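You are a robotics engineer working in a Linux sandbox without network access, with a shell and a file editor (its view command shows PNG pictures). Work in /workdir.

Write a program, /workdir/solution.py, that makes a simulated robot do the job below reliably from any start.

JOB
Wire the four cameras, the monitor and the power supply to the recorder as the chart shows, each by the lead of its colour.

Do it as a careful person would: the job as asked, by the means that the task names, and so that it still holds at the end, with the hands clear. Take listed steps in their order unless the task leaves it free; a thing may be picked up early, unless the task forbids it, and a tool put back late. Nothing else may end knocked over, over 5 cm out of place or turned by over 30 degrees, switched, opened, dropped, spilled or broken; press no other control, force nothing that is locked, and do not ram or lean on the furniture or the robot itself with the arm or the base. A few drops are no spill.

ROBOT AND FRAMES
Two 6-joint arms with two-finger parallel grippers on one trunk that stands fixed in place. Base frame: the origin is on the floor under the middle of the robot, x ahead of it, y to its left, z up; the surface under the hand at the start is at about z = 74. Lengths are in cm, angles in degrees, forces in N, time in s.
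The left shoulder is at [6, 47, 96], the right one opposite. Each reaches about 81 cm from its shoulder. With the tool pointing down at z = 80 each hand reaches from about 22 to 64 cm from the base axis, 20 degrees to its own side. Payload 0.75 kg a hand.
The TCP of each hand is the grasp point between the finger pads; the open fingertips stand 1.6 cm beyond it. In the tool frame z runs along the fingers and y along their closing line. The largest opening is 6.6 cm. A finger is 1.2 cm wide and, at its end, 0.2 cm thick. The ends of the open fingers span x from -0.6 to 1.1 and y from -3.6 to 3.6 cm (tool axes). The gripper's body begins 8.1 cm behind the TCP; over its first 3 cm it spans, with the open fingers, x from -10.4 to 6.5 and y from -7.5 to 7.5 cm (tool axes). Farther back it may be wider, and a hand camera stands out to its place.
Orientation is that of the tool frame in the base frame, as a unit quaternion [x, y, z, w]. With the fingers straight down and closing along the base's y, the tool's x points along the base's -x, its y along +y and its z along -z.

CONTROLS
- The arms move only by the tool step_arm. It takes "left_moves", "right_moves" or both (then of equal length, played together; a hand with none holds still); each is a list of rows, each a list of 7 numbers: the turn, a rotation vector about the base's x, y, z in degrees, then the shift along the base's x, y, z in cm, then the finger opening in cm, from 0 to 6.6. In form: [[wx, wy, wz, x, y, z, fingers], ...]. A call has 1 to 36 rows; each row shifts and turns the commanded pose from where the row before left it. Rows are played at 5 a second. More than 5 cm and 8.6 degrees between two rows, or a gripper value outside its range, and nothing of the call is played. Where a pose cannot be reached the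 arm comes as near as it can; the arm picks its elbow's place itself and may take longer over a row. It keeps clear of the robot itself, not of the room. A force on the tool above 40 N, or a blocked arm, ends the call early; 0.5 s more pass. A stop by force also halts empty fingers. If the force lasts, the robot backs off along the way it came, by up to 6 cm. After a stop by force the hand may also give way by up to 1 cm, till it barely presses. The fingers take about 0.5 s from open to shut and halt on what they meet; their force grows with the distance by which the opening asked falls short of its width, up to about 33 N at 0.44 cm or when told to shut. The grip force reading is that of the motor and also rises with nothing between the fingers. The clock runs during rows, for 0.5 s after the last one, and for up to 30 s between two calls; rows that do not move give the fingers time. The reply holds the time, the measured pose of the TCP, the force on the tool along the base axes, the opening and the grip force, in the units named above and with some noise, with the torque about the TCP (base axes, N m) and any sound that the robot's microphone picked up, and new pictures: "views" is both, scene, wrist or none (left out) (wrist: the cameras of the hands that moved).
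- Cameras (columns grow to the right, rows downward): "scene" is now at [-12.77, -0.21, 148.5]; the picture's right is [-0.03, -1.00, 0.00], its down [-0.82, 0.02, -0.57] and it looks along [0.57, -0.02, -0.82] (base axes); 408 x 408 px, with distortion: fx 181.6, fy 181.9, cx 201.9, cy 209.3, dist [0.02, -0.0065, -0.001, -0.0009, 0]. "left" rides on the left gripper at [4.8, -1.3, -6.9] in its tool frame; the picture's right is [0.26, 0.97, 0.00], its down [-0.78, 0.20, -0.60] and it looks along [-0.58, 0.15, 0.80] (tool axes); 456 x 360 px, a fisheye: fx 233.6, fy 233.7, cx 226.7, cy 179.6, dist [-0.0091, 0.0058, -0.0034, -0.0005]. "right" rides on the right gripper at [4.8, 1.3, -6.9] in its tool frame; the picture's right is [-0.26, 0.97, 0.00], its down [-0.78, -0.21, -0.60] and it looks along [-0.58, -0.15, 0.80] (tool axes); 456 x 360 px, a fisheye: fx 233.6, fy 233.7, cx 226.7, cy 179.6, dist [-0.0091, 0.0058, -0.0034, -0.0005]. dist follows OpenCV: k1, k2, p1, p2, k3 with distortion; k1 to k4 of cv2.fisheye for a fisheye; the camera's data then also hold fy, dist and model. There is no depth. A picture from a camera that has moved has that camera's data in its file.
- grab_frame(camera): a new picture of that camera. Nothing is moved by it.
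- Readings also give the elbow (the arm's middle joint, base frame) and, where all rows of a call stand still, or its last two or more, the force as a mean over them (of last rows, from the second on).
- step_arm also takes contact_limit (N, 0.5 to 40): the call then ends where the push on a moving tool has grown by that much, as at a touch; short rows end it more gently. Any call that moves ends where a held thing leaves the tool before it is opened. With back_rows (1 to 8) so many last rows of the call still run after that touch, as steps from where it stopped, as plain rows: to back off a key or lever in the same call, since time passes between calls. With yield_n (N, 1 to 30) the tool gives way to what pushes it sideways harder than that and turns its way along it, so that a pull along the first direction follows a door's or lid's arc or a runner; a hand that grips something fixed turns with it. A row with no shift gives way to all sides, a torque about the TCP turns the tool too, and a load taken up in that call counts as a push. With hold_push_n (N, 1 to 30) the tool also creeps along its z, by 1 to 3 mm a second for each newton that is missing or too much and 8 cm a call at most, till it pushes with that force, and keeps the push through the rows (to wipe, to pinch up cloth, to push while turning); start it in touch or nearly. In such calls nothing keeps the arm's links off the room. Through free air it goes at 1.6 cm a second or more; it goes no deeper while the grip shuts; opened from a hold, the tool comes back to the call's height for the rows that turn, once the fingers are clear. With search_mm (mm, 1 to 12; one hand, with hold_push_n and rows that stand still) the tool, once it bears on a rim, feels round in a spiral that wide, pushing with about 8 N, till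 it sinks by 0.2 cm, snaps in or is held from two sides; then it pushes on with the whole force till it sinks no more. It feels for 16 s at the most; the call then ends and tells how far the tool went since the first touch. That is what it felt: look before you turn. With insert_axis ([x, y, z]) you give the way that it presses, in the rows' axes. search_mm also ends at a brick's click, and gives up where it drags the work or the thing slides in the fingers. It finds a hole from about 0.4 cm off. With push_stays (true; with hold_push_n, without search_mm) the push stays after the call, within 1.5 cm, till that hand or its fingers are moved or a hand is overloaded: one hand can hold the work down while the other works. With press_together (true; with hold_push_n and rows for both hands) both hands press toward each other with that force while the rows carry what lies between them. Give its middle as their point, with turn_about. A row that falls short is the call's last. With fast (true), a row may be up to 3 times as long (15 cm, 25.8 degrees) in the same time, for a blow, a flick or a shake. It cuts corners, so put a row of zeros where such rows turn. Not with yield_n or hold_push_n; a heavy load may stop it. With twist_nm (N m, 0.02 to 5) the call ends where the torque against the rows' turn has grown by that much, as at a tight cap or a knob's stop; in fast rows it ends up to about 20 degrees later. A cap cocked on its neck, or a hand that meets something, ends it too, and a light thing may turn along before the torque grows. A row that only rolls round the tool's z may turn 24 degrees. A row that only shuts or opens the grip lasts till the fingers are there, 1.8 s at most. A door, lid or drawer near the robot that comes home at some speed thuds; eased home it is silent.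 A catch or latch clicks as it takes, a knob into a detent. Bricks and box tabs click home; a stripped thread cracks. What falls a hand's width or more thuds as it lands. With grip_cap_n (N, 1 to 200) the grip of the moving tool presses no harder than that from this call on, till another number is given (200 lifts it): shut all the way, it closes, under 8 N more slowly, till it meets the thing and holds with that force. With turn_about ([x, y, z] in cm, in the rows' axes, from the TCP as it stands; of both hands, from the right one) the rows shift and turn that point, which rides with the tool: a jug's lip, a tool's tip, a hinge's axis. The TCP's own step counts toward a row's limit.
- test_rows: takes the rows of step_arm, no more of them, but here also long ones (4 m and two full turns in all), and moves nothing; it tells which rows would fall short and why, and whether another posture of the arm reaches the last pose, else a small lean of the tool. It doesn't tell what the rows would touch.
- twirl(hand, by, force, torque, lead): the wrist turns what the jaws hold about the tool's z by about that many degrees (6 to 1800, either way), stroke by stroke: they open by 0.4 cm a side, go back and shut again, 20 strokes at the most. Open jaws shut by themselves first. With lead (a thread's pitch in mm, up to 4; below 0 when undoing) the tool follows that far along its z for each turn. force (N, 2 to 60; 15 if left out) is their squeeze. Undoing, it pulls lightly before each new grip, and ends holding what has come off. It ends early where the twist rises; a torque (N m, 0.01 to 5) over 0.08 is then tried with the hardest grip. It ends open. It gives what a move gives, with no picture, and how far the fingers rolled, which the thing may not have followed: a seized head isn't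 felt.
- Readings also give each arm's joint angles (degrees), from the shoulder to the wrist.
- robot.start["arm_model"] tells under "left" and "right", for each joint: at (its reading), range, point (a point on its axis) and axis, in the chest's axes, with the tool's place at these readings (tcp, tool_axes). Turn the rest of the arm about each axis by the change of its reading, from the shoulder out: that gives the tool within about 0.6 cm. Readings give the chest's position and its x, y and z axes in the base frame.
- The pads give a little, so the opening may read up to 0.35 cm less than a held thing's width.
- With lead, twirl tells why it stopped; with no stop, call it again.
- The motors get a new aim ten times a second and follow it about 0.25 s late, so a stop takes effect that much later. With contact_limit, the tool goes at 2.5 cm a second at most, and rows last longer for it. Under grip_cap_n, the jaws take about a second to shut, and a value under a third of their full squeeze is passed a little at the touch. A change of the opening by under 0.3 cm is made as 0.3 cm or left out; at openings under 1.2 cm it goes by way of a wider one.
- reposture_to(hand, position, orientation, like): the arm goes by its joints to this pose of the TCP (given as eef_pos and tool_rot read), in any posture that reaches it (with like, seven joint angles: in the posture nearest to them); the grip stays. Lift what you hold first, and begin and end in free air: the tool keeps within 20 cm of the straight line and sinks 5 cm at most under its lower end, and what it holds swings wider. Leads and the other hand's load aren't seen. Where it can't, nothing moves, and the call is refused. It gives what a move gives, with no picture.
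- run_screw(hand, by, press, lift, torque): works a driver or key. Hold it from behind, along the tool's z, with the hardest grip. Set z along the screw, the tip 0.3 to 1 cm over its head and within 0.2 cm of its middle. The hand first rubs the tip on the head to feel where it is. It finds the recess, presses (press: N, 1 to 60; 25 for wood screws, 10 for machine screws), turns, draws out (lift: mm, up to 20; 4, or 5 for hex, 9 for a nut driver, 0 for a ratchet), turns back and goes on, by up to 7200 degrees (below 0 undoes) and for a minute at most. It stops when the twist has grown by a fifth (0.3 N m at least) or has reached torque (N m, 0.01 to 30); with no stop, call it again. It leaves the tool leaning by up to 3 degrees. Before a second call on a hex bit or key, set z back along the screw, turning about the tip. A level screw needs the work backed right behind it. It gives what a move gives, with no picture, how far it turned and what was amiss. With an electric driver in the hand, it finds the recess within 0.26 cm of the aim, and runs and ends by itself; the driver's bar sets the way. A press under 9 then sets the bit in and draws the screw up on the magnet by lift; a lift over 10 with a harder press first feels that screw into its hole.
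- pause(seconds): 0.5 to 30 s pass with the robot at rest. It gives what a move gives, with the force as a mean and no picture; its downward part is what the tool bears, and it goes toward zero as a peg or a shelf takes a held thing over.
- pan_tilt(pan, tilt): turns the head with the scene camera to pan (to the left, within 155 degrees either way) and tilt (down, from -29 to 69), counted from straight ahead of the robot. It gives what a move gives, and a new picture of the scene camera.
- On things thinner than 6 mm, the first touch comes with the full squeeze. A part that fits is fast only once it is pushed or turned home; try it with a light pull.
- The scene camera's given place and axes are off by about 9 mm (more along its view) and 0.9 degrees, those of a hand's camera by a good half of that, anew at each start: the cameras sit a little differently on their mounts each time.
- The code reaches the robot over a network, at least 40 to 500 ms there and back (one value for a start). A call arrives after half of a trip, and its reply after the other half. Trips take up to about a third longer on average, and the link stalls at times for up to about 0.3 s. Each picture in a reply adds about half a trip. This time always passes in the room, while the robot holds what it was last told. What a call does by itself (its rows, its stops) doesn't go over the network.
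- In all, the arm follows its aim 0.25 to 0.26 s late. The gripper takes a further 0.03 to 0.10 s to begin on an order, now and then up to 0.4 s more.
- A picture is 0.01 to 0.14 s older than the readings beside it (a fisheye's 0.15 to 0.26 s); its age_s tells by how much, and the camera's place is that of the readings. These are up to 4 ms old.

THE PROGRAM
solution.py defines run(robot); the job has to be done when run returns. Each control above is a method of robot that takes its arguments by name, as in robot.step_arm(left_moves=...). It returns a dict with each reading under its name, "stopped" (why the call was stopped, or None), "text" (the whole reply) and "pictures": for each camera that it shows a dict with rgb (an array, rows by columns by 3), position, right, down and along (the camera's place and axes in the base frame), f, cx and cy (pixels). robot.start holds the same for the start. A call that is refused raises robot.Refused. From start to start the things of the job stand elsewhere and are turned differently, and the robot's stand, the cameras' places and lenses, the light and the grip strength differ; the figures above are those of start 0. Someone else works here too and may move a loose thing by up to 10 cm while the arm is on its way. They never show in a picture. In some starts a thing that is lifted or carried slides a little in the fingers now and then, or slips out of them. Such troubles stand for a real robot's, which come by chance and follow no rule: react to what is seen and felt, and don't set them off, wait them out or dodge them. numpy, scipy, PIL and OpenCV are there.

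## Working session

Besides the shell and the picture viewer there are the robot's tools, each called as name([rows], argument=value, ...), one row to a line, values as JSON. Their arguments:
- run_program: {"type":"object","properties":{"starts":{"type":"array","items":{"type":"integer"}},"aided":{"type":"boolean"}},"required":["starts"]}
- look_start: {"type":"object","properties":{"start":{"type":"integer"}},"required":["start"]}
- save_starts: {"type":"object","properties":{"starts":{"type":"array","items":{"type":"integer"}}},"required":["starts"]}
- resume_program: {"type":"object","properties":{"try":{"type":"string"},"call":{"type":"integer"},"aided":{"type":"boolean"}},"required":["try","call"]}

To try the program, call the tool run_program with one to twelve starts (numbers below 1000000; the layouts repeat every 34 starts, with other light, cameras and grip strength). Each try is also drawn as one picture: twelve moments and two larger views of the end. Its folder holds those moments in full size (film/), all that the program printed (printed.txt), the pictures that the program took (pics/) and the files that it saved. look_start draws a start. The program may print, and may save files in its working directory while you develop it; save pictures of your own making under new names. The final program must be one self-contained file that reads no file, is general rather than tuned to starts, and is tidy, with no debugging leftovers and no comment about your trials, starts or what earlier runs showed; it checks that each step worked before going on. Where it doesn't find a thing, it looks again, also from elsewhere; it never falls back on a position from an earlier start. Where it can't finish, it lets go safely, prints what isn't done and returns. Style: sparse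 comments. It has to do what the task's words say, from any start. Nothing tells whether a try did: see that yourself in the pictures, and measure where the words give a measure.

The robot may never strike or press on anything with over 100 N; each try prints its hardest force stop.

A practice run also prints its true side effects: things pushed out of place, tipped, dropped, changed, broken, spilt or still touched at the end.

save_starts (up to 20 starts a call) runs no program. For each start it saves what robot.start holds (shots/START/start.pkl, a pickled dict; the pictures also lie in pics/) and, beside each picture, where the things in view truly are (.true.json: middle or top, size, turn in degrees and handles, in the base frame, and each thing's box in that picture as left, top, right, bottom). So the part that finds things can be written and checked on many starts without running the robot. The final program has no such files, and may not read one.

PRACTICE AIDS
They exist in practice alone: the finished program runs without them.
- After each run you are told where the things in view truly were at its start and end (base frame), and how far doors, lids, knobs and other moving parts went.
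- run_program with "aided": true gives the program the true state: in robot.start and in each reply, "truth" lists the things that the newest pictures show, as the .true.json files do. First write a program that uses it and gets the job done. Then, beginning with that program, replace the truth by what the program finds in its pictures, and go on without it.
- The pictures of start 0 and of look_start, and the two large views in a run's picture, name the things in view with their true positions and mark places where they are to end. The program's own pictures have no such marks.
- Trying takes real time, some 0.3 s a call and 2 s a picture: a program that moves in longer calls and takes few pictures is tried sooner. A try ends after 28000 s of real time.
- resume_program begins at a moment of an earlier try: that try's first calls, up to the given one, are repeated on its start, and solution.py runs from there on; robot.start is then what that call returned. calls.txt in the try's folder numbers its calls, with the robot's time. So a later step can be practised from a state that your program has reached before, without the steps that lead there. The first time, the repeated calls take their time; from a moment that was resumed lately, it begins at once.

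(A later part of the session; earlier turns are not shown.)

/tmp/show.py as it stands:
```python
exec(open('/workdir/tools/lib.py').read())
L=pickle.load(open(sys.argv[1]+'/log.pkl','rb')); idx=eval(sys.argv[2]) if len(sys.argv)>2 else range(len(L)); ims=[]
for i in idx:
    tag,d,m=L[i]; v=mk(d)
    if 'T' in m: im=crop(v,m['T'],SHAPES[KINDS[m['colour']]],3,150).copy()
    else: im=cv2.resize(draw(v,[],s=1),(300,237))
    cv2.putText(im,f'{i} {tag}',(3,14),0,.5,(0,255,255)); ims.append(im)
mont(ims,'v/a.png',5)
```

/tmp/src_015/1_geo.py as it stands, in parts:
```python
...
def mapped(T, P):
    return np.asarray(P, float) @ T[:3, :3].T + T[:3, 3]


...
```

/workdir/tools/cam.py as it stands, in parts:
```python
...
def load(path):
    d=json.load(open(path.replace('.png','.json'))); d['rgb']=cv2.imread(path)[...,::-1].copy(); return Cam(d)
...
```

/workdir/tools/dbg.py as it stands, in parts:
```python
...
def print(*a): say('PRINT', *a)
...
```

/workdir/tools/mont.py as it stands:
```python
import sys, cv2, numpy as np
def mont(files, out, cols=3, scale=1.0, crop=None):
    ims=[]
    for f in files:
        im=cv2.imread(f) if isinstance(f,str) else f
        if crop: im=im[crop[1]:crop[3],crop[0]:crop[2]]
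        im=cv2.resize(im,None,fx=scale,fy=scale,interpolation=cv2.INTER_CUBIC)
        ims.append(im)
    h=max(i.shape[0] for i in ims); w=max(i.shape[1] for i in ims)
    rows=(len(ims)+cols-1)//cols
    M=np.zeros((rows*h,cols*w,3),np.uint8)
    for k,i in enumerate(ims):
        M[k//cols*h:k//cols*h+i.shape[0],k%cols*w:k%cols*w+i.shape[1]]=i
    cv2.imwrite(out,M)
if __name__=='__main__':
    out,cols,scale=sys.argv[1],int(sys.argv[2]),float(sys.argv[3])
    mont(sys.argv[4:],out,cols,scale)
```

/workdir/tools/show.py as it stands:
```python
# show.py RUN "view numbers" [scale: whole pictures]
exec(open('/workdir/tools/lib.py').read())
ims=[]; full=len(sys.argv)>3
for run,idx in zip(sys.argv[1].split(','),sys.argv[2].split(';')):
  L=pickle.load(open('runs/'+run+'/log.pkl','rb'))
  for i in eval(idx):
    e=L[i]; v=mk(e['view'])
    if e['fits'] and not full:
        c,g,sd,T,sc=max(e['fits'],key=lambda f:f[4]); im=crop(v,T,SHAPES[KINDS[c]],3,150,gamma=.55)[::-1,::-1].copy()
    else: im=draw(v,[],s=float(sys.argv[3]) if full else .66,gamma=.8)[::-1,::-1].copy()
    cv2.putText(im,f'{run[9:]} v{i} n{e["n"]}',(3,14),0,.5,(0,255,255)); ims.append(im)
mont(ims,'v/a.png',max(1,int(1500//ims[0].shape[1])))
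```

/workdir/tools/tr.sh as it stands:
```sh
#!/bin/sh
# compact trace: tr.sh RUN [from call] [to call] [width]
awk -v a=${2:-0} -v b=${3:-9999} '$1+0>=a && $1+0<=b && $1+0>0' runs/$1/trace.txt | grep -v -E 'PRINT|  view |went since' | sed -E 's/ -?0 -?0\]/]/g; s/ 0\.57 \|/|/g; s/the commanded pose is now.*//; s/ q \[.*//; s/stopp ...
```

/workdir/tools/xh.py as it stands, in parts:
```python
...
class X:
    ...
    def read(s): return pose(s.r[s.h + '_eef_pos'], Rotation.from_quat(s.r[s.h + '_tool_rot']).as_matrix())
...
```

resume_program(try="033_start7", call=112, aided=true)

```text
start 7: the program ran to its end; ended at 311 s after 70 calls; force stops 0; side effects: kit lead red b is still touched; picture: runs/036_start7/film.png
truly, at the start (base frame, cm): green network lead middle [20.3, 1.4, 74.3]; green network plug middle [20.8, 23.7, 74.6], turned -1.0 degrees; green network plug middle [19.8, -20.8, 74.6], turned 179.0 degrees; white video lead middle [25.7, 8.5, 74.3]; white video plug middle [25.7, 30.5, 74.6], turned 0.0 degrees; white video plug middle [25.5, -13.6, 74.6], turned 180.0 degrees; red network lead middle [39.4, 9.9, 74.3]; red network plug middle [35.7, 31.9, 74.6], turned 10.0 degrees; red network plug middle [43.1, -12.0, 74.6], turned -170.0 degrees; blue network lead middle [29.3, 1.1, 74.3]; blue network plug middle [28.1, 23.3, 74.6], turned 3.0 degrees; blue network plug middle [30.5, -21.1, 74.6], turned -177.0 degrees; black power lead middle [39.2, -9.2, 74.4]; black power plug middle [32.8, 11.8, 74.7], turned 24.0 degrees; black power plug middle [43.7, -30.8, 74.6], turned -169.0 degrees; yellow network lead middle [36.8, 0.7, 74.3]
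truly, at the end (base frame, cm): green network lead middle [20.3, 1.4, 74.3]; green network plug middle [19.8, -20.8, 74.6], turned 179.0 degrees; white video lead middle [23.7, 8.6, 74.3]; white video plug middle [25.7, 30.5, 74.6], turned -5.0 degrees; white video plug middle [25.4, -13.2, 74.6], turned -167.0 degrees; red network lead middle [31.3, 12.0, 75.5]; red network plug middle [43.7, 22.4, 77.8], turned -89.0 degrees; red network plug middle [40.0, 0.6, 76.7], turned -92.0 degrees; blue network lead middle [29.2, 1.1, 74.3]; blue network plug middle [28.1, 23.3, 74.6], turned 3.0 degrees; blue network plug middle [30.5, -21.1, 74.6], turned -177.0 degrees; black power lead middle [33.2, -22.9, 75.8]; black power plug middle [43.5, -11.0, 77.7], turned -88.0 degrees; black power plug middle [43.6, -34.0, 77.8], turned -90.0 degrees; yellow network lead middle [35.5, 0.5, 74.3]; yellow network plug middle [35.8, 22.7, 74.6], turned -4.0 degrees
```

```bash
cd /workdir && grep -E '^(push|enter)' runs/036_start7/out.txt | cut -c1-260; tools/tr.sh 033_start31 1 406 170 | grep -E 'advance|!!|shift|direct|cord_hold|lay|find' | cut -c1-150
```

```text
enter True -.10 -.08 .57|-.11 .35 .22|.28 .10 .14
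push True .57 .11 -.01 F-11 7 1|.78 .15 -.04 F-19 10 2|1.12 .04 .01 F4 -7 -2|1.13 .05 .00 F2 -4 -1
enter True -.08 -.21 .68|.02 .13 .16|.26 .14 .02
push True .65 .14 -.02 F-16 16 5|1.03 .16 -.04 F-22 13 5|1.20 .02 -.00 F1 -4 0|1.21 .03 -.02 F2 -12 0
enter True -.07 -.19 .47|.01 .18 .02|.16 .17 -.01
push True .61 .15 -.01 F-14 13 3|.97 .16 -.01 F-21 13 2|1.25 .18 -.04 F-30 18 3|1.24 .03 -.04 F-4 2 9
enter True -.03 -.26 .59|.26 .12 -.04
push True .68 .12 -.05 F-16 16 2|1.04 .14 -.06 F-22 10 3|1.25 .00 -.03 F2 -2 0|1.25 .01 -.04 F-1 -2 1
enter True .07 -.09 .56|.06 .30 .12|.43 .15 .08
push True .79 .20 .00 F-15 12 4|.94 .23 -.02 F-22 12 2|1.04 .09 -.00 F2 -4 -0|1.28 .09 .07 F6 -11 0 <-0 4 0>|1.27 .13 .04 F-4 9 -4
 15 29 == advance blue CAM D 0
 17 31 find (blue CAM D) -> [-1.41 -30.17 0.71 | -95 1 2]
 17 31 direct (CAM D 9) -> None
 17 31 cord_hold (0 True) -> (<right p5 l26 f180 s0.0 o1.5> [-1.25 -20.85 0.30 | -90])
 30 61 shift (CAM D) -> None
 30 61 == advance blue CAM D 0
 32 66 find (blue CAM D) -> [-9.69 -25.94 0.66 | -95 -5 0]
 32 66 direct (CAM D 9) -> <right p20 l0 f0 s0.0 o2.6>
 52 112 == advance blue CH 3 0
 55 120 find (blue CH 3) -> [-7.35 10.33 0.80 | 64 -1 -1]
 55 120 direct (CH 3 9) -> <left p20 l0 f0 s0.0 o2.6>
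 72 156 == advance black supply 0
 75 164 find (black supply) -> [-9.15 -17.74 0.70 | -117 3 -1]
 75 164 direct (supply 9) -> None
 75 164 cord_hold (0 True) -> (<right p20 l0 f180 s-2.6 o2.0> [-9.15 -17.74 0.70 | -117 3 -1])
 86 189 shift (supply) -> None
 86 189 == advance black supply 0
 88 194 find (black supply) -> [-13.96 -26.07 0.59 | -99 -4 -1]
 88 194 direct (supply 9) -> <right p20 l0 f0 s0.0 o2.4>
 92 202 !! take (<right p20 l0 f0 s0.0 o2.4> [-13.96 -26.07 0.59 | -99 -4 -1] ) the black plug is not where it seemed to be
 94 208 == advance black supply 1
 96 213 find (black supply) -> [-13.99 -26.08 0.68 | -99 -1 -3]
 96 213 direct (supply 9) -> <right p12 l0 f0 s-0.3 o2.4>
100 221 !! take (<right p12 l0 f0 s-0.3 o2.4> [-13.99 -26.08 0.68 | -99 -1 -3] ) the black plug is not where it seemed to be
102 226 == advance black supply 2
104 231 find (black supply) -> [-13.99 -26.04 0.71 | -99 -5 -1]
104 231 cord_hold (0 True) -> (<right p5 l0 f180 s0.0 o2.0> [-13.25 -21.75 0.30 | -100])
115 250 shift (supply) -> None
115 250 == advance black supply 0
117 254 find (black supply) -> [-13.54 -28.28 0.65 | -100 -3 -4]
117 254 direct (supply 9) -> <right p28 l0 f0 s0.0 o2.4>
135 290 == advance black 48 V 0
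138 297 find (black 48 V) -> [-8.71 2.07 0.71 | 66 2 -0]
138 297 direct (48 V 9) -> <left p35 l0 f0 s0.0 o2.4>
149 317 !! plug_in (held 1.08 48 V False) the black plug sits badly in the fingers
153 324 lay (held 1.08 48 V) -> None
155 327 == advance black 48 V 1
157 330 find (black 48 V) -> [-8.65 -5.11 0.58 | 50 -5 2]
157 330 direct (48 V 9) -> <left p28 l0 f0 s0.0 o2.4>
167 350 !! plug_in (held 1.10 48 V False) the black plug sits badly in the fingers
171 357 lay (held 1.10 48 V) -> None
173 360 == advance black 48 V 2
175 362 find (black 48 V) -> [-8.98 -6.53 0.53 | 44 -7 6]
175 362 cord_hold (0 True) -> (<left p5 l0 f0 s-2.6 o1.5> [-8.98 -6.53 0.53 | 44 -7 6])
187 382 shift (48 V) -> None
187 382 == advance black 48 V 0
189 385 find (black 48 V) -> [-12.72 1.39 0.56 | 80 -2 4]
189 385 direct (48 V 9) -> <left p20 l0 f0 s0.0 o2.4>
217 442 == advance yellow CAM C 0
219 444 find (yellow CAM C) -> [-25.15 -4.90 1.21 | -140 8 -78]
219 444 direct (CAM C 9) -> None
219 444 cord_hold (-78.16 True) -> (<right p20 l-33 f180 s-2.6 o1.5> [-25.15 -4.90 1.21 | -140 8 -78])
225 468 !! take (<right p20 l-33 f180 s-2.6 o1.5> [-25.15 -4.90 1.21 | -140 8 -78] ) the right hand cannot reach
227 471 == advance yellow CAM C 1
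238 507 find (yellow CAM C) -> [-26.06 -5.66 0.68 | -141 -6 1]
238 507 direct (CAM C 9) -> None
238 507 cord_hold (0 True) -> (<left p5 l0 f180 s0.0 o2.0> [-22.85 -2.85 0.30 | -140])
238 507 !! shift (yellow [-26.06 -5.66 0.68 | -141 -6 1] CAM C) there is no free place for the yellow plug
238 507 == advance yellow CAM C 2
264 599 find (yellow CAM C) -> None
264 599 cord_hold (0 False) -> (<left p5 l0 f0 s0.0 o2.0> [-18.95 0.30 0.30 | 40])
264 599 !! shift (yellow None CAM C) there is no free place for the yellow plug
264 599 == advance yellow CAM C 3
266 611 find (yellow CAM C) -> [-25.99 -5.65 1.42 | -140 -8 -4]
266 611 cord_hold (0 True) -> (<left p20 l-6 f180 s0.0 o2.0> [-21.20 -1.65 0.30 | -150])
277 635 shift (CAM C) -> None
277 635 == advance yellow CAM C 0
280 644 find (yellow CAM C) -> [-19.14 -20.37 0.63 | -87 1 -2]
280 644 direct (CAM C 9) -> <right p28 l0 f0 s0.2 o2.1>
309 704 == advance yellow CH 4 0
312 711 find (yellow CH 4) -> [-9.78 18.61 0.35 | 72 -1 -9]
312 711 direct (CH 4 9) -> <left p28 l-6 f0 s0.2 o2.1>
319 726 !! take (<left p28 l-6 f0 s0.2 o2.1> [-9.78 18.61 0.35 | 72 -1 -9] ) the left hand was held up
321 729 == advance yellow CH 4 1
323 734 find (yellow CH 4) -> [-9.94 18.55 0.60 | 70 4 4]
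323 734 direct (CH 4 9) -> <left p35 l0 f0 s0.0 o2.6>
329 748 !! take (<left p35 l0 f0 s0.0 o2.6> [-9.94 18.55 0.60 | 70 4 4] ) the left hand was held up
331 750 == advance yellow CH 4 2
333 755 find (yellow CH 4) -> [-9.74 18.53 0.50 | 70 6 -14]
333 755 cord_hold (-13.58 True) -> (<left p5 l-6 f0 s-2.6 o1.5> [-9.74 18.53 0.50 | 70 6 -14])
345 786 shift (CH 4) -> None
345 786 == advance yellow CH 4 0
347 790 find (yellow CH 4) -> [-7.57 20.19 0.30 | 73 -6 -11]
347 790 direct (CH 4 9) -> <left p20 l-12 f0 s0.0 o2.6>
366 825 == advance red CAM A 0
368 828 find (red CAM A) -> [-11.81 18.43 0.52 | 72 -1 3]
368 828 direct (CAM A 9) -> <left p12 l0 f0 s-0.3 o2.6>
386 866 == advance red CH 2 0
388 871 find (red CH 2) -> [-20.67 -11.48 0.42 | -107 -4 -7]
388 871 direct (CH 2 9) -> <left p20 l0 f0 s0.0 o2.6>
406 908 == advance white monitor 0
```

View /workdir/runs/033_start31/film.png

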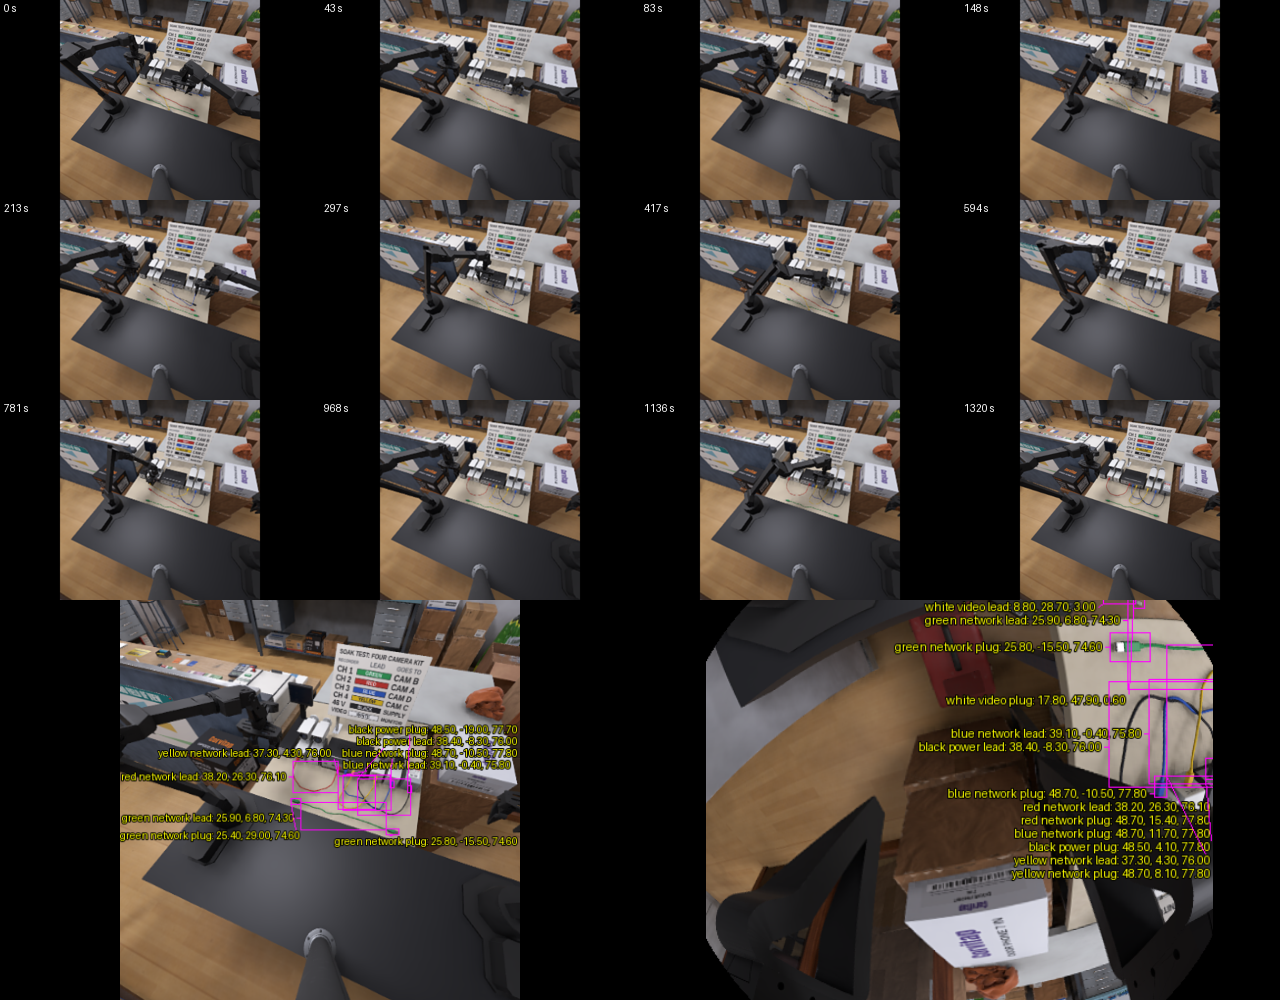

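```bash
cd /workdir; cat > tools/track.py <<'E'
# track.py RUN colour : true places of a lead's plugs over time (bench frame)
exec(open('/workdir/tools/lib.py').read())
L=pickle.load(open('runs/%s/log.pkl'%sys.argv[1],'rb')); B=inv(L[-1]['bench']); last=None
for i,l in enumerate(L):
    c=[mapped(B,t['centre']).round(1) for t in (l['truth'] or []) if sys.argv[2] in t['name'] and 'plug' in t['name']]
    new=[p for p in c if last is None or min([norm(p-q) for q in last]+[9])>1]
    if new: print('v%d call %d'%(i,l['n']),*new); last=(last or [])+new
E
python3 tools/track.py 033_start31 white; python3 tools/show.py 033_start31 '2,5;31,32' 1.3
```

```text
v0 call 4 [-16.9  27.7   0.6] [-29.8 -13.3  -1.6]
v73 call 280 [-57.1   1.9 -68.5]
```

View /workdir/v/a.png

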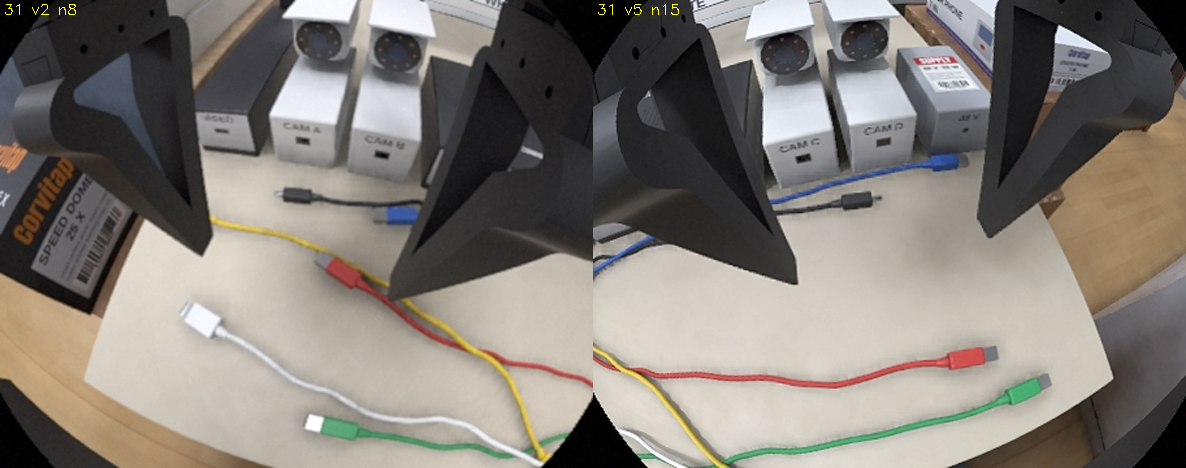

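```bash
cd /workdir && tools/tr.sh 033_start31 217 280 190 | grep -v survey | cut -c1-170; python3 tools/show.py 033_start31 '50,69,70;71,72,73' 0.95
```

```text
217 442 plug_in (held 1.08 48 V False) -> None
217 442 == advance yellow CAM C 0
219 444 fit v50 yellow [-25.15 -4.90 1.21 | -140 8 -78] 0.65 (m 0.66 f 0.74 s 0.03 sur 6) 
219 444 find (yellow CAM C) -> [-25.15 -4.90 1.21 | -140 8 -78]
219 444 direct (CAM C 9) -> None
219 444 cord_hold (-78.16 True) -> (<right p20 l-33 f180 s-2.6 o1.5> [-25.15 -4.90 1.21 | -140 8 -78])
222 458 fit v51 yellow [-26.32 -6.20 2.02 | -138 10 65] 0.65 (m 0.75 f 0.63 s 0.00 sur 8) 
224 463 fit v52 yellow [-26.19 -6.15 2.09 | -130 30 59] 0.71 (m 0.64 f 0.85 s 0.00 sur 8) 
225 468 !! take (<right p20 l-33 f180 s-2.6 o1.5> [-25.15 -4.90 1.21 | -140 8 -78] ) the right hand cannot reach
227 471 == advance yellow CAM C 1
230 480 fit v53 yellow [-25.27 -5.02 0.49 | -133 -4 2] 0.58 (m 0.50 f 0.75 s 0.08 sur 1) 
232 485 fit v54 yellow [-8.63 31.20 1.16 | 85 -8 -9] 0.84 (m 0.86 f 0.98 s 0.08 sur 9) 
232 485 fit v54 yellow [-12.91 10.88 0.76 | -127 1 72] 0.73 (m 0.68 f 0.80 s 0.01 sur 0) 
232 485 fit v54 yellow [-16.47 2.73 0.13 | 57 0 -69] 0.52 (m 0.65 f 0.49 s 0.05 sur 4) 
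232 485 fit v54 yellow [-23.27 -3.13 0.35 | -147 0 65] 0.68 (m 0.78 f 0.58 s 0.00 sh 0.70 sur 1) 
234 497 fit v55 yellow [-25.48 -5.57 0.71 | -136 -4 -74] 0.76 (m 0.70 f 0.87 s 0.04 sh 0.49 sur 2) true [-7.6 32.5 0.7] 90 0
236 502 fit v56 yellow [-25.09 -5.06 0.44 | -137 -0 78] 0.68 (m 0.57 f 0.86 s 0.05 sur 2) 
238 507 fit v57 yellow [-26.06 -5.66 0.68 | -141 -6 1] 0.65 (m 0.74 f 0.67 s 0.02 sur 10) 
238 507 find (yellow CAM C) -> [-26.06 -5.66 0.68 | -141 -6 1]
238 507 direct (CAM C 9) -> None
238 507 cord_hold (0 True) -> (<left p5 l0 f180 s0.0 o2.0> [-22.85 -2.85 0.30 | -140])
238 507 !! shift (yellow [-26.06 -5.66 0.68 | -141 -6 1] CAM C) there is no free place for the yellow plug
238 507 == advance yellow CAM C 2
240 514 fit v58 yellow [-26.05 -5.67 0.66 | -141 -4 0] 0.56 (m 0.71 f 0.65 s 0.14 sur 9) 
242 520 fit v59 yellow [-8.64 32.30 0.71 | 93 -3 -1] 0.90 (m 0.85 f 0.98 s 0.01 sur 1) 
242 520 fit v59 yellow [-16.55 2.57 0.16 | 57 2 -70] 0.51 (m 0.65 f 0.49 s 0.06 sur 5) 
242 520 fit v59 yellow [-13.17 8.88 2.96 | -125 0 73] 0.69 (m 0.67 f 0.74 s 0.02 sur 1) 
242 520 fit v59 yellow [-23.55 -3.47 0.42 | -142 -2 -11] 0.68 (m 0.68 f 0.75 s 0.00 sh 0.54 sur 7) 
244 531 fit v60 yellow [-25.35 -5.02 0.66 | -128 0 -2] 0.64 (m 0.67 f 0.63 s 0.00 sh 0.60 sur 1) true [-7.6 32.5 0.7] 90 0
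246 537 fit v61 yellow [-25.20 -4.90 0.62 | -135 1 -4] 0.57 (m 0.43 f 0.79 s 0.08 sur 1) 
248 542 fit v62 yellow [-8.59 32.73 0.50 | 91 -1 2] 0.95 (m 0.92 f 1.00 s 0.00 sur 1) 
250 545 fit v63 yellow [-26.02 -5.77 0.52 | -140 -1 2] 0.75 (m 0.78 f 0.73 s 0.00 sur 2) true [-7.6 32.5 0.7] 90 0
250 545 fit v63 yellow [-24.35 -3.83| 69 3 -5] 0.54 (m 0.53 f 0.70 s 0.13 sur 3) true [-7.6 32.5 0.7] 90 0
250 545 fit v63 yellow [-16.79 2.06 0.58 | 41 -1 83] 0.55 (m 0.33 f 0.87 s 0.09 sh 0.70 sur 2) true [-7.6 32.5 0.7] 90 0
252 556 fit v64 yellow [-25.28 -4.97 0.51 | -131 -3 2] 0.61 (m 0.60 f 0.70 s 0.08 sur 1) 
257 569 fit v66 yellow [-25.13 -6.66 2.64 | 69 -11 -69] 0.79 (m 0.78 f 0.85 s 0.04 sur 2) 
257 569 fit v66 yellow [-17.68 0.65 1.00 | 44 1 -60] 0.71 (m 0.81 f 0.69 s 0.04 sur 4) 
257 569 fit v66 yellow [-19.84 -0.77 0.35 | -147 -8 58] 0.70 (m 0.78 f 0.74 s 0.00 sur 12) 
257 569 fit v66 yellow [-22.69 -2.77 0.32 | -141 3 55] 0.71 (m 0.82 f 0.68 s 0.00 sur 8) 
260 587 fit v67 yellow [-25.06 -4.95 0.59 | -136 1 7] 0.62 (m 0.51 f 0.79 s 0.05 sur 1) 
262 594 fit v68 yellow [-8.63 32.71 0.61 | 90 -0 2] 0.97 (m 0.94 f 1.00 s 0.00 sur 0) 
262 594 fit v68 yellow [-16.22 2.72 0.43 | -109 3 6] 0.52 (m 0.54 f 0.59 s 0.06 sh 0.84 sur 3) 
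264 599 fit v69 yellow [-8.60 32.73 0.53 | 89 -3 -2] 0.96 (m 0.94 f 0.99 s 0.00 sur 1) true [-7.6 32.5 0.7] 90 0
264 599 fit v69 yellow [-17.68 1.50 0.63 | -139 1 -54] 0.61 (m 0.63 f 0.74 s 0.09 sur 7) true [-7.6 32.5 0.7] 90 0
264 599 fit v69 yellow [-21.56 -0.54 1.64 | -144 2 -33] 0.61 (m 0.62 f 0.60 s 0.00 sh 0.59 sur 1) true [-7.6 32.5 0.7] 90 0
264 599 fit v69 yellow [-14.09 9.82 1.32 | 68 -6 60] 0.71 (m 0.84 f 0.62 s 0.00 sh 0.63 sur 5) true [-7.6 32.5 0.7] 90 0
264 599 find (yellow CAM C) -> None
264 599 cord_hold (0 False) -> (<left p5 l0 f0 s0.0 o2.0> [-18.95 0.30 0.30 | 40])
264 599 !! shift (yellow None CAM C) there is no free place for the yellow plug
264 599 == advance yellow CAM C 3
266 611 fit v70 yellow [-25.99 -5.65 1.42 | -140 -8 -4] 0.64 (m 0.76 f 0.66 s 0.05 sur 10) 
266 611 find (yellow CAM C) -> [-25.99 -5.65 1.42 | -140 -8 -4]
266 611 cord_hold (0 True) -> (<left p20 l-6 f180 s0.0 o2.0> [-21.20 -1.65 0.30 | -150])
273 626 take (<left p20 l-6 f180 s0.0 o2.0> [-21.20 -1.65 0.30 | -150] ) -> [-21.44 -1.60 0.30 | -150] width 0.34 tool [-21.20 -1.93 0.46 | -150 0 1]
274 630 . heard: thud, thud, thud 
277 635 shift (CAM C) -> None
277 635 == advance yellow CAM C 0
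280 644 fit v73 yellow [-19.14 -20.37 0.63 | -87 1 -2] 0.93 (m 0.87 f 1.00 s 0.01 sur 1) true [-8.3 21.9 0.7] 71 0
280 644 find (yellow CAM C) -> [-19.14 -20.37 0.63 | -87 1 -2]
280 644 direct (CAM C 9) -> <right p28 l0 f0 s0.2 o2.1>
```

View /workdir/v/a.png

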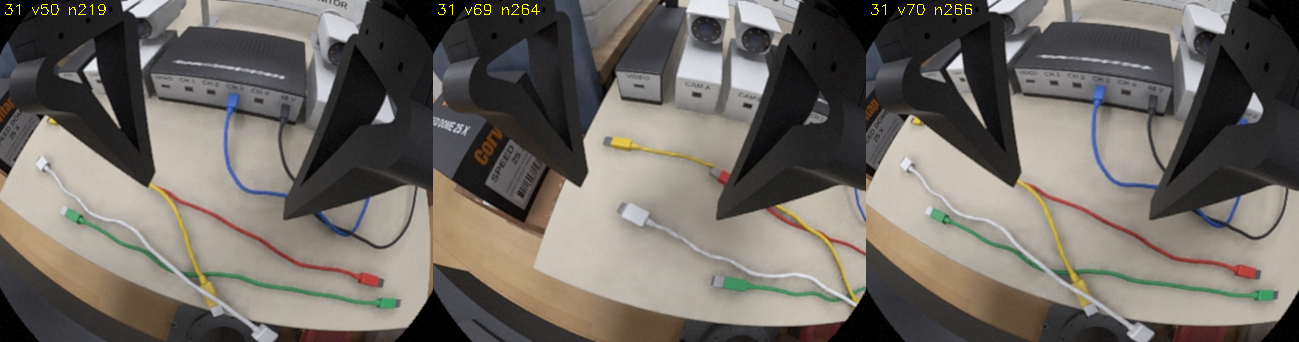

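```bash
cd /workdir && for s in 6 4 13 0 7; do echo "== $s"; tools/tr.sh 033_start$s | grep -E '!!' | cut -c1-170; done; for s in 6 4 13 0 7 31; do grep -c 'enter.*-> True' runs/033_start$s/trace.txt;  grep  'enter.*-> False' runs/033_start$s/trace.txt | cut -c1-240; done
```

```text
== 6
 52 97 !! plug_in (held 1.27 CH 3 False) the blue plug sits badly in the fingers
 88 173 !! plug_in (held 1.38 CAM C False) the yellow plug slipped out
 98 194 !! take (<right p5 l6 f0 s-2.6 o1.5> [-14.10 -20.59 0.64 | -94 0 29] ) the yellow plug is not where it seemed to be
124 258 !! pick (yellow [-14.01 -27.20 1.51 | -94 2 9] <right p28 l6 f0 s0.0 o2.6>) the grip on the yellow plug is 1.09 cm wide
137 284 !! shift (yellow [-13.38 -27.26| -89 3 89] CAM C) the grip on the yellow lead is 0.23 cm wide
220 454 !! take (<right p5 l19 f0 s-2.6 o2.0> [-21.32 -38.26 0.77 | 62 -0 2] ) the black plug is not where it seemed to be
296 609 !! take (<left p35 l0 f0 s0.2 o2.1> [-21.13 -11.52 0.38 | -94 -6 -8] ) the left hand was held up
303 615 !! survey (-21.20 -11.55) the left hand was held up
448 897 !! take (<left p35 l-6 f0 s-0.3 o2.6> [-22.05 -16.68 0.79 | -94 -2 -5] ) the left hand was held up
463 926 !! take (<left p35 l-6 f0 s-0.3 o2.6> [-22.06 -16.73 0.76 | -94 0 -7] ) the left hand was held up
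== 4
114 208 !! pick (blue [-13.46 -31.46 0.66 | -89 -0 -1] <right p12 l0 f0 s-0.3 o2.1>) the grip on the blue plug is 1.07 cm wide
151 282 !! pick (blue [-11.57 -26.63 0.61 | -90 -2 8] <right p20 l0 f0 s0.0 o2.6>) the grip on the blue plug is 1.07 cm wide
220 420 !! pick (red [-16.35 23.41 0.52 | 75 -2 -8] <left p20 l0 f0 s0.0 o2.6>) the grip on the red plug is 1.07 cm wide
231 440 !! shift (red [-16.50 23.42 0.47 | 76 -3 -7] CAM A) the grip on the red lead is 1.11 cm wide
391 757 !! plug_in (held 1.89 VIDEO False) the white plug sits badly in the fingers
409 790 !! plug_in (held 1.89 VIDEO False) the white plug does not show clearly in the fingers
423 815 !! shift (white [-8.16 8.17 0.49 | -3 -15 -39] VIDEO) the grip on the white lead is 0.00 cm wide
436 836 !! shift (white [-8.46 7.14 0.77 | 2 -3 -36] VIDEO) the grip on the white lead is 0.00 cm wide
448 860 !! shift (white [-8.38 7.11 0.70 | -1 -6 -32] VIDEO) the grip on the white lead is 0.00 cm wide
459 881 !! pick (white [-8.36 7.19 0.68 | -2 -15 -34] <left p28 l-33 f0 s0.2 o3.2>) the grip on the white plug is 0.00 cm wide
492 944 !! plug_in (held 1.89 VIDEO False) the white plug does not show clearly in the fingers
== 13
 90 157 !! plug_in (held 1.09 48 V False) the black plug sits badly in the fingers
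109 183 !! plug_in (held 1.08 48 V False) the black plug slipped out
116 199 !! take (<left p5 l0 f180 s-2.6 o2.0> [-12.30 -4.24 0.61 | -126 -1 -5] ) the black plug is not where it seemed to be
205 352 !! plug_in (held 1.88 monitor False) the white plug sits badly in the fingers
264 455 !! pick (red [-14.76 19.27 0.64 | 79 -3 -19] <left p12 l-12 f0 s-0.3 o2.6>) the grip on the red plug is 1.49 cm wide
== 0
212 420 !! plug_in (held 1.30 CH 4 False) the yellow plug sits badly in the fingers
== 7
269 469 !! plug_in (held 1.28 CH 3 False) the blue plug sits badly in the fingers
12
13
12
12
367  742 enter (CH 1) -> False -0.13 0.30 0.61 | -0.14 -0.18 -0.51
17
424  745 enter (CH 1) -> False 0.00 0.14 0.56 | -0.02 -0.13 -0.34 | -0.01 0.10 -0.41 | 0.02 -0.15 -0.49
8
203  414 enter (48 V) -> False -0.12 -0.46 0.48 | -0.14 0.38 -0.30 | -0.14 0.46 -0.49
298  685 enter (CAM C) -> False -0.25 0.35 0.46 | -0.28 -0.12 -0.40 | -0.28 -0.07 -0.44 | -0.26 0.38 -0.39 <2 -0 2> | -0.26 0.12 -0.37 | -0.27 0.20 -0.35 | -0.31 0.20 -0.43 | -0.29 0.06 -0.59
```

```bash
cd /workdir && for s in 6 4 13 0 7 31; do tools/tr.sh 033_start$s 0 999 200| grep -B4 -E 'sits badly|slipped|not show' | grep -E ' take |fit_for|shows|!!' | sed -E 's/ take \((<[^>]*>) \[[^]]*\] \)/ take \1/' | cut -c1-150; done
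```

```text
 50 90 take <right p35 l0 f0 s0.0 o2.6> -> [-13.29 13.76 0.35 | 94 -2 -0] width 1.27 tool [-13.34 13.76 0.18 | 94]
 52 97 fit v13 blue [-4.87 -1.93 3.92 | 0 15 -2] 0.98 (m 0.97 f 1.00 s 0.00 sh 0.68 sur 1) shows 13.9 true [-3.6 -1.6 4.2] -1 18
 52 97 fit_for (CH 3 ) -> False tip [0.5 0. 0.34] rel [-1. 22. 1.]
 52 97 !! plug_in (held 1.27 CH 3 False) the blue plug sits badly in the fingers
 87 168 take <right p20 l0 f0 s0.0 o2.6> -> [-15.04 -17.54 0.91 | -89 -1 1] width 1.38 tool [-15.01 -17.40 1.09 | -89 -2 0]
 88 173 !! plug_in (held 1.38 CAM C False) the yellow plug slipped out
389 751 take <left p35 l0 f0 s0.2 o3.2> -> [-17.13 -2.17 0.65 | -115 1 -2] width 1.89 tool [-16.44 -2.25 0.99 | -115 1 1]
391 757 fit v92 white [-5.45 9.67 3.37 | -1 -1 1] 0.79 (m 0.83 f 0.83 s 0.07 sh 0.64 sur 1) shows 14.7 true [-5.4 9.7 3.6] -1 -1
391 757 fit_for (VIDEO ) -> False tip [ 0.16 -0. 0.07] rel [ 1. 35. -1.]
391 757 !! plug_in (held 1.89 VIDEO False) the white plug sits badly in the fingers
407 787 fit v96 white [-4.91 8.56 4.76 | -3 6 -0] 0.50 (m 0.69 f 0.33 s 0.01 sh 0.58 sur 1) shows 9.5 true [-4.9 8.6 5. ] -2 1
407 787 fit_for (VIDEO ) -> True tip [ 0.16 0.02 -0.67] rel [ 1. 22. 0.]
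409 790 fit v97 white [-4.63 8.73 4.66 | -1 8 -0] 0.39 (m 0.52 f 0.29 s 0.01 sh 0.60 sur 1) shows 9.6 true [-4.5 8.7 4.8] 0 -4
409 790 !! plug_in (held 1.89 VIDEO False) the white plug does not show clearly in the fingers
490 942 fit v117 white [-4.20 9.14 4.12 | -2 1 1] 0.54 (m 0.71 f 0.47 s 0.03 sh 0.51 sur 7) shows 8.3 true [-4.7 9. 4.6] -3 -2
490 942 fit_for (VIDEO ) -> True tip [-0.75 -0.08 -0.26] rel [ 0. 34. -1.]
492 944 fit v118 white [-3.03 8.96 5.03 | -1 40 0] 0.42 (m 0.67 f 0.26 s 0.07 sh 0.72 sur 1) shows 9.8 true [-4.8 8.9 5. ] -2 -2
492 944 !! plug_in (held 1.89 VIDEO False) the white plug does not show clearly in the fingers
 88 151 take <right p35 l0 f0 s0.2 o1.9> -> [-11.29 3.45 0.80 | 80 -3 -1] width 1.09 tool [-11.34 3.72 0.99 | 80 1 0]
 90 157 fit v21 black [-4.14 -10.17 3.38 | -0 6 -2] 0.49 (m 0.55 f 0.66 s 0.23 sh 0.59 sur 1) shows 8.2 true [-4.1 -9.9 3.7] 1 3
 90 157 fit_for (48 V ) -> False tip [0.39 0.01 0.13] rel [ 0. 32. 1.]
 90 157 !! plug_in (held 1.09 48 V False) the black plug sits badly in the fingers
108 181 take <right p28 l0 f0 s0.0 o1.9> -> [-12.01 -3.08 0.96 | 59 -8 -3] width 1.08 tool [-12.13 -3.04 1.03 | 59 -8 -0]
109 183 !! plug_in (held 1.08 48 V False) the black plug slipped out
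203 347 take <left p12 l0 f0 s-0.3 o3.2> -> [-17.46 30.82 0.81 | 86 -5 3] width 1.88 tool [-17.66 30.97 0.79 | 86]
205 352 fit v46 white [-4.37 32.31 4.15 | 0 19 0] 0.44 (m 0.36 f 0.74 s 0.20 sh 0.67 sur 3) shows 8.1 true [-5.1 32.7 4.2] 0 4
205 352 fit_for (monitor ) -> False tip [-0.48 0.02 -0.31] rel [-0. -3. 0.]
205 352 !! plug_in (held 1.88 monitor False) the white plug sits badly in the fingers
210 415 take <right p28 l0 f0 s0.0 o2.1> -> [-15.20 14.60 0.54 | 80 -1 -1] width 1.30 tool [-15.07 14.90 0.95 | 80 1 -0]
212 420 fit v51 yellow [-4.78 -5.68 4.13 | 0 1 -1] 0.89 (m 0.89 f 0.88 s 0.00 sh 0.61 sur 0) shows 11.7 
212 420 fit_for (CH 4 ) -> False tip [ 0.28 -0. 0.06] rel [-0. 29. 0.]
212 420 !! plug_in (held 1.30 CH 4 False) the yellow plug sits badly in the fingers
267 464 take <right p28 l0 f0 s0.0 o2.6> -> [-18.40 9.87 0.73 | 83 -2 0] width 1.28 tool [-18.30 10.00 0.68 | 83]
269 469 fit v52 blue [-4.89 -1.28 4.15 | -0 17 0] 0.96 (m 0.93 f 1.00 s 0.00 sh 0.58 sur 1) shows 11.8 true [-3.8 -1.4 4.3] 0 20
269 469 fit_for (CH 3 ) -> False tip [ 0.04 -0.02 0.17] rel [ 1. 14. -1.]
269 469 !! plug_in (held 1.28 CH 3 False) the blue plug sits badly in the fingers
147 314 fit v36 black [-3.88 -9.90 3.84 | -1 1 0] 0.48 (m 0.92 f 0.55 s 0.49 sh 0.39 sur 2) shows 5.5 true [ -3.7 -10.3 4.2] 0 1
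147 314 fit_for (48 V ) -> True tip [-0.3 0.03 -0.19] rel [ 2. 34. -1.]
149 317 fit v37 black [-3.06 -9.39 4.64 | -1 17 -0] 0.41 (m 0.61 f 0.56 s 0.36 sh 0.47 sur 0) shows 5.7 true [-3.9 -9.8 5. ] 1 -1
149 317 fit_for (48 V ) -> False tip [-1.24 0.02 0.17] rel [ 2. 18. -0.]
149 317 !! plug_in (held 1.08 48 V False) the black plug sits badly in the fingers
165 346 take <left p28 l0 f0 s0.0 o2.4> -> [-9.00 -5.80 1.14 | 50 -9 1] width 1.10 tool [-8.64 -5.41 1.04 | 50 -9 0]
167 350 fit v41 black [-4.01 -9.82 3.91 | 2 17 -0] 0.55 (m 0.71 f 0.62 s 0.20 sh 0.59 sur 2) shows 7.1 true [ -4.2 -10.3 4.4] -1 5
167 350 fit_for (48 V ) -> False tip [-0.39 -0.02 0.29] rel [-2. 10. -1.]
167 350 !! plug_in (held 1.10 48 V False) the black plug sits badly in the fingers
```

```bash
cd /workdir && tools/tr.sh 033_start4 378 500 170 | grep -v -E 'survey|find|advance|direct|cord_hold' | cut -c1-150 | head -50; awk '$1>=288 && $1<=304' runs/033_start6/trace.txt | cut -c1-200
```

```text
378 732 push_home () -> True 0.43 -0.07 0.12 | 0.56 -0.08 0.10 | 0.59 -0.06 0.11! | 1.03 -0.08 0.09 | 1.01 -0.06 0.12
380 735 plug_in (held 1.89 monitor False) -> None
382 738 fit v89 white [-16.88 -2.49 0.40 | -115 0 5] 0.98 (m 0.98 f 1.00 s 0.00 sur 1) true [-16.9 -2.3 0.8] -115 0
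384 744 fit v90 white [-17.17 -2.31 0.47 | -115 1 -2] 0.95 (m 0.92 f 0.99 s 0.00 sur 1) true [-16.9 -2.3 0.8] -115 0
386 746 fit v91 white [-17.13 -2.17 0.65 | -115 1 -2] 0.92 (m 0.84 f 1.00 s 0.00 sur 0) true [-16.9 -2.3 0.8] -115 0
389 751 take (<left p35 l0 f0 s0.2 o3.2> [-16.88 -2.49 0.40 | -115 0 5] ) -> [-17.13 -2.17 0.65 | -115 1 -2] width 1.89 tool [-16.44 -2.25 0.99 | -115
389 751 pick (<left p35 l0 f0 s0.2 o3.2>) -> held 1.89
391 757 fit v92 white [-5.45 9.67 3.37 | -1 -1 1] 0.79 (m 0.83 f 0.83 s 0.07 sh 0.64 sur 1) shows 14.7 true [-5.4 9.7 3.6] -1 -1
391 757 fit_for (VIDEO ) -> False tip [ 0.16 -0. 0.07] rel [ 1. 35. -1.]
391 757 !! plug_in (held 1.89 VIDEO False) the white plug sits badly in the fingers
396 765 lay (held 1.89 VIDEO) -> None
398 768 fit v93 white [-9.47 3.36 0.39 | -12 1 -4] 0.83 (m 0.67 f 1.00 s 0.01 sh 0.91 sur 1) true [-9.8 3.6 1.3] -12 -17
400 774 fit v94 white [-9.64 3.50 0.76 | -16 -16 -11] 0.86 (m 0.82 f 1.00 s 0.00 sur 11) true [-9.8 3.5 1.2] -12 -17
402 776 fit v95 white [-9.84 3.61 0.94 | -15 -16 -10] 0.91 (m 0.82 f 1.00 s 0.00 sur 0) true [-9.9 3.6 1.2] -12 -17
405 784 take (<left p28 l0 f0 s0.0 o2.7> [-9.47 3.36 0.39 | -12 1 -4] ) -> [-9.84 3.61 0.94 | -15 -16 -10] width 1.89 tool [-9.85 3.60 0.90 | -15 -16 
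405 784 pick (<left p28 l0 f0 s0.0 o2.7>) -> held 1.89
407 787 fit v96 white [-4.91 8.56 4.76 | -3 6 -0] 0.50 (m 0.69 f 0.33 s 0.01 sh 0.58 sur 1) shows 9.5 true [-4.9 8.6 5. ] -2 1
407 787 fit_for (VIDEO ) -> True tip [ 0.16 0.02 -0.67] rel [ 1. 22. 0.]
409 790 fit v97 white [-4.63 8.73 4.66 | -1 8 -0] 0.39 (m 0.52 f 0.29 s 0.01 sh 0.60 sur 1) shows 9.6 true [-4.5 8.7 4.8] 0 -4
409 790 !! plug_in (held 1.89 VIDEO False) the white plug does not show clearly in the fingers
414 797 lay (held 1.89 VIDEO) -> None
416 800 fit v98 white [-8.16 8.17 0.49 | -3 -15 -39] 0.88 (m 0.83 f 1.00 s 0.00 sur 7) true [-8.2 8.1 1.9] 21 -28
418 805 fit v99 white [-8.46 8.20 1.80 | -1 -29 -40] 0.92 (m 0.90 f 1.00 s 0.00 sh 0.82 sur 5) true [-8.2 8.1 1.9] 21 -28
420 810 fit v100 white [-8.55 8.05 1.76 | -1 -26 -40] 0.92 (m 0.85 f 1.00 s 0.00 sh 0.66 sur 0) true [-8.3 8. 1.8] 20 -27
423 815 take (<left p20 l-19 f0 s-2.6 o2.0> [-8.16 8.17 0.49 | -3 -15 -39] ) -> [-8.55 8.05 1.76 | -1 -26 -40] width 0.00 tool [-8.47 7.96 1.76 | -1 -
423 815 !! shift (white [-8.16 8.17 0.49 | -3 -15 -39] VIDEO) the grip on the white lead is 0.00 cm wide
428 821 fit v101 white [-8.46 7.14 0.77 | 2 -3 -36] 0.78 (m 0.59 f 0.99 s 0.00 sh 0.72 sur 2) true [-8.6 7.3 2. ] 12 -24
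436 836 take (<left p5 l0 f0 s0.0 o2.0> [-14.30 25.05 0.30 | -80] ) -> [-14.03 25.58 0.30 | -90] width 0.00 tool [-14.31 25.60 0.42 | -90]
436 836 !! shift (white [-8.46 7.14 0.77 | 2 -3 -36] VIDEO) the grip on the white lead is 0.00 cm wide
440 844 fit v104 white [-8.38 7.11 0.70 | -1 -6 -32] 0.80 (m 0.66 f 1.00 s 0.00 sh 0.67 sur 5) true [-8.6 7.2 2. ] 12 -24
448 860 take (<left p5 l0 f180 s0.0 o2.0> [-14.60 26.55 0.30 | -80] ) -> [-15.01 26.31 0.30 | -80] width 0.00 tool [-15.27 26.49 0.40 | -80 -1 -0]
448 860 !! shift (white [-8.38 7.11 0.70 | -1 -6 -32] VIDEO) the grip on the white lead is 0.00 cm wide
452 869 fit v107 white [-8.36 7.19 0.68 | -2 -15 -34] 0.89 (m 0.84 f 1.00 s 0.00 sur 6) true [-8.5 7.3 2. ] 11 -24
454 875 fit v108 white [-8.67 7.38 1.83 | -5 -24 -35] 0.88 (m 0.90 f 1.00 s 0.00 sur 14) true [-8.5 7.3 2. ] 11 -24
456 877 fit v109 white [-9.00 7.55 1.69 | -1 -22 -29] 0.92 (m 0.85 f 1.00 s 0.00 sur 1) true [-8.7 7.5 1.5] 9 -20
459 881 take (<left p28 l-33 f0 s0.2 o3.2> [-8.36 7.19 0.68 | -2 -15 -34] ) -> [-9.00 7.55 1.69 | -1 -22 -29] width 0.00 tool [-8.72 7.47 1.88 | -1 -2
459 881 !! pick (white [-8.36 7.19 0.68 | -2 -15 -34] <left p28 l-33 f0 s0.2 o3.2>) the grip on the white plug is 0.00 cm wide
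465 890 fit v110 white [-8.51 6.90 0.40 | -5 -12 -7] 0.83 (m 0.75 f 0.99 s 0.02 sh 0.91 sur 6) true [-8.7 6.9 1.6] 5 -22
472 904 take (<left p20 l0 f180 s0.0 o2.0> [-15.35 28.80 0.30 | -80] ) -> [-15.64 28.42 0.30 | -80] width 0.37 tool [-15.14 28.46 0.44 | -80]
474 908 . 4 (left hand): the arm was blocked; 
476 912 shift (VIDEO) -> None
478 917 fit v113 white [-8.22 7.31 0.54 | -6 -19 -27] 0.77 (m 0.83 f 0.90 s 0.00 sur 19) true [-8.5 7.3 1.5] 3 -22
480 919 fit v114 white [-8.29 7.21 0.59 | -8 -17 -32] 0.88 (m 0.86 f 1.00 s 0.00 sh 0.78 sur 11) true [-8.5 7.3 1.5] 3 -22
483 926 fit v115 white [-8.29 7.31 0.93 | -8 -20 -27] 0.88 (m 0.78 f 1.00 s 0.00 sur 2) true [-8.5 7.3 1.5] 3 -22
485 931 fit v116 white [-8.31 7.58 1.14 | -5 -19 -24] 0.87 (m 0.77 f 0.99 s 0.00 sh 0.98 sur 1) true [-8.3 7.5 1.5] 4 -20
488 938 take (<left p35 l-26 f0 s0.0 o3.2> [-8.29 7.21 0.59 | -8 -17 -32] ) -> [-8.31 7.58 1.14 | -5 -19 -24] width 1.89 tool [-8.40 7.38 1.06 | -4 -2
488 938 pick (<left p35 l-26 f0 s0.0 o3.2>) -> held 1.89
490 942 fit v117 white [-4.20 9.14 4.12 | -2 1 1] 0.54 (m 0.71 f 0.47 s 0.03 sh 0.51 sur 7) shows 8.3 true [-4.7 9. 4.6] -3 -2
490 942 fit_for (VIDEO ) -> True tip [-0.75 -0.08 -0.26] rel [ 0. 34. -1.]
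492 944 fit v118 white [-3.03 8.96 5.03 | -1 40 0] 0.42 (m 0.67 f 0.26 s 0.07 sh 0.72 sur 1) shows 9.8 true [-4.8 8.9 5. ] -2 -2
290  600   view 64 left [-20.88 -11.37 6.77 | -94 36 0] edges 35 bias [-0.01 -0.11  0.09 -0.42 -0.24  0.06]
290  600     fit v64 red [-21.08 -11.79 0.39 | -95 2 2] score 0.96 (m 0.96 f 1.00 s 0.00 sh 1.00 sur 3)  true [-20.5 -11.3   0.7] -95 0
293  604   view 65 left [-21.12 -11.70 3.93 | -95 35 -1] edges 0 bias [0. 0. 0. 0. 0. 0.]
293  604     fit v65 red [-21.05 -11.90 0.14 | -96 2 2] score 0.91 (m 0.83 f 1.00 s 0.00 sh 1.00 sur 1)  true [-20.5 -11.3   0.7] -95 0
296  609 !! take (<left p35 l0 f0 s0.2 o2.1> [-21.13 -11.52 0.38 | -94 -6 -8] ) the left hand was held up
296  609 PRINT CH 2: the left hand was held up
300  612 PRINT the left hand was held up
300  612 == advance red CH 2 1
303  615 !! survey (-21.20 -11.55) the left hand was held up
303  615 PRINT CH 2: the left hand was held up
```

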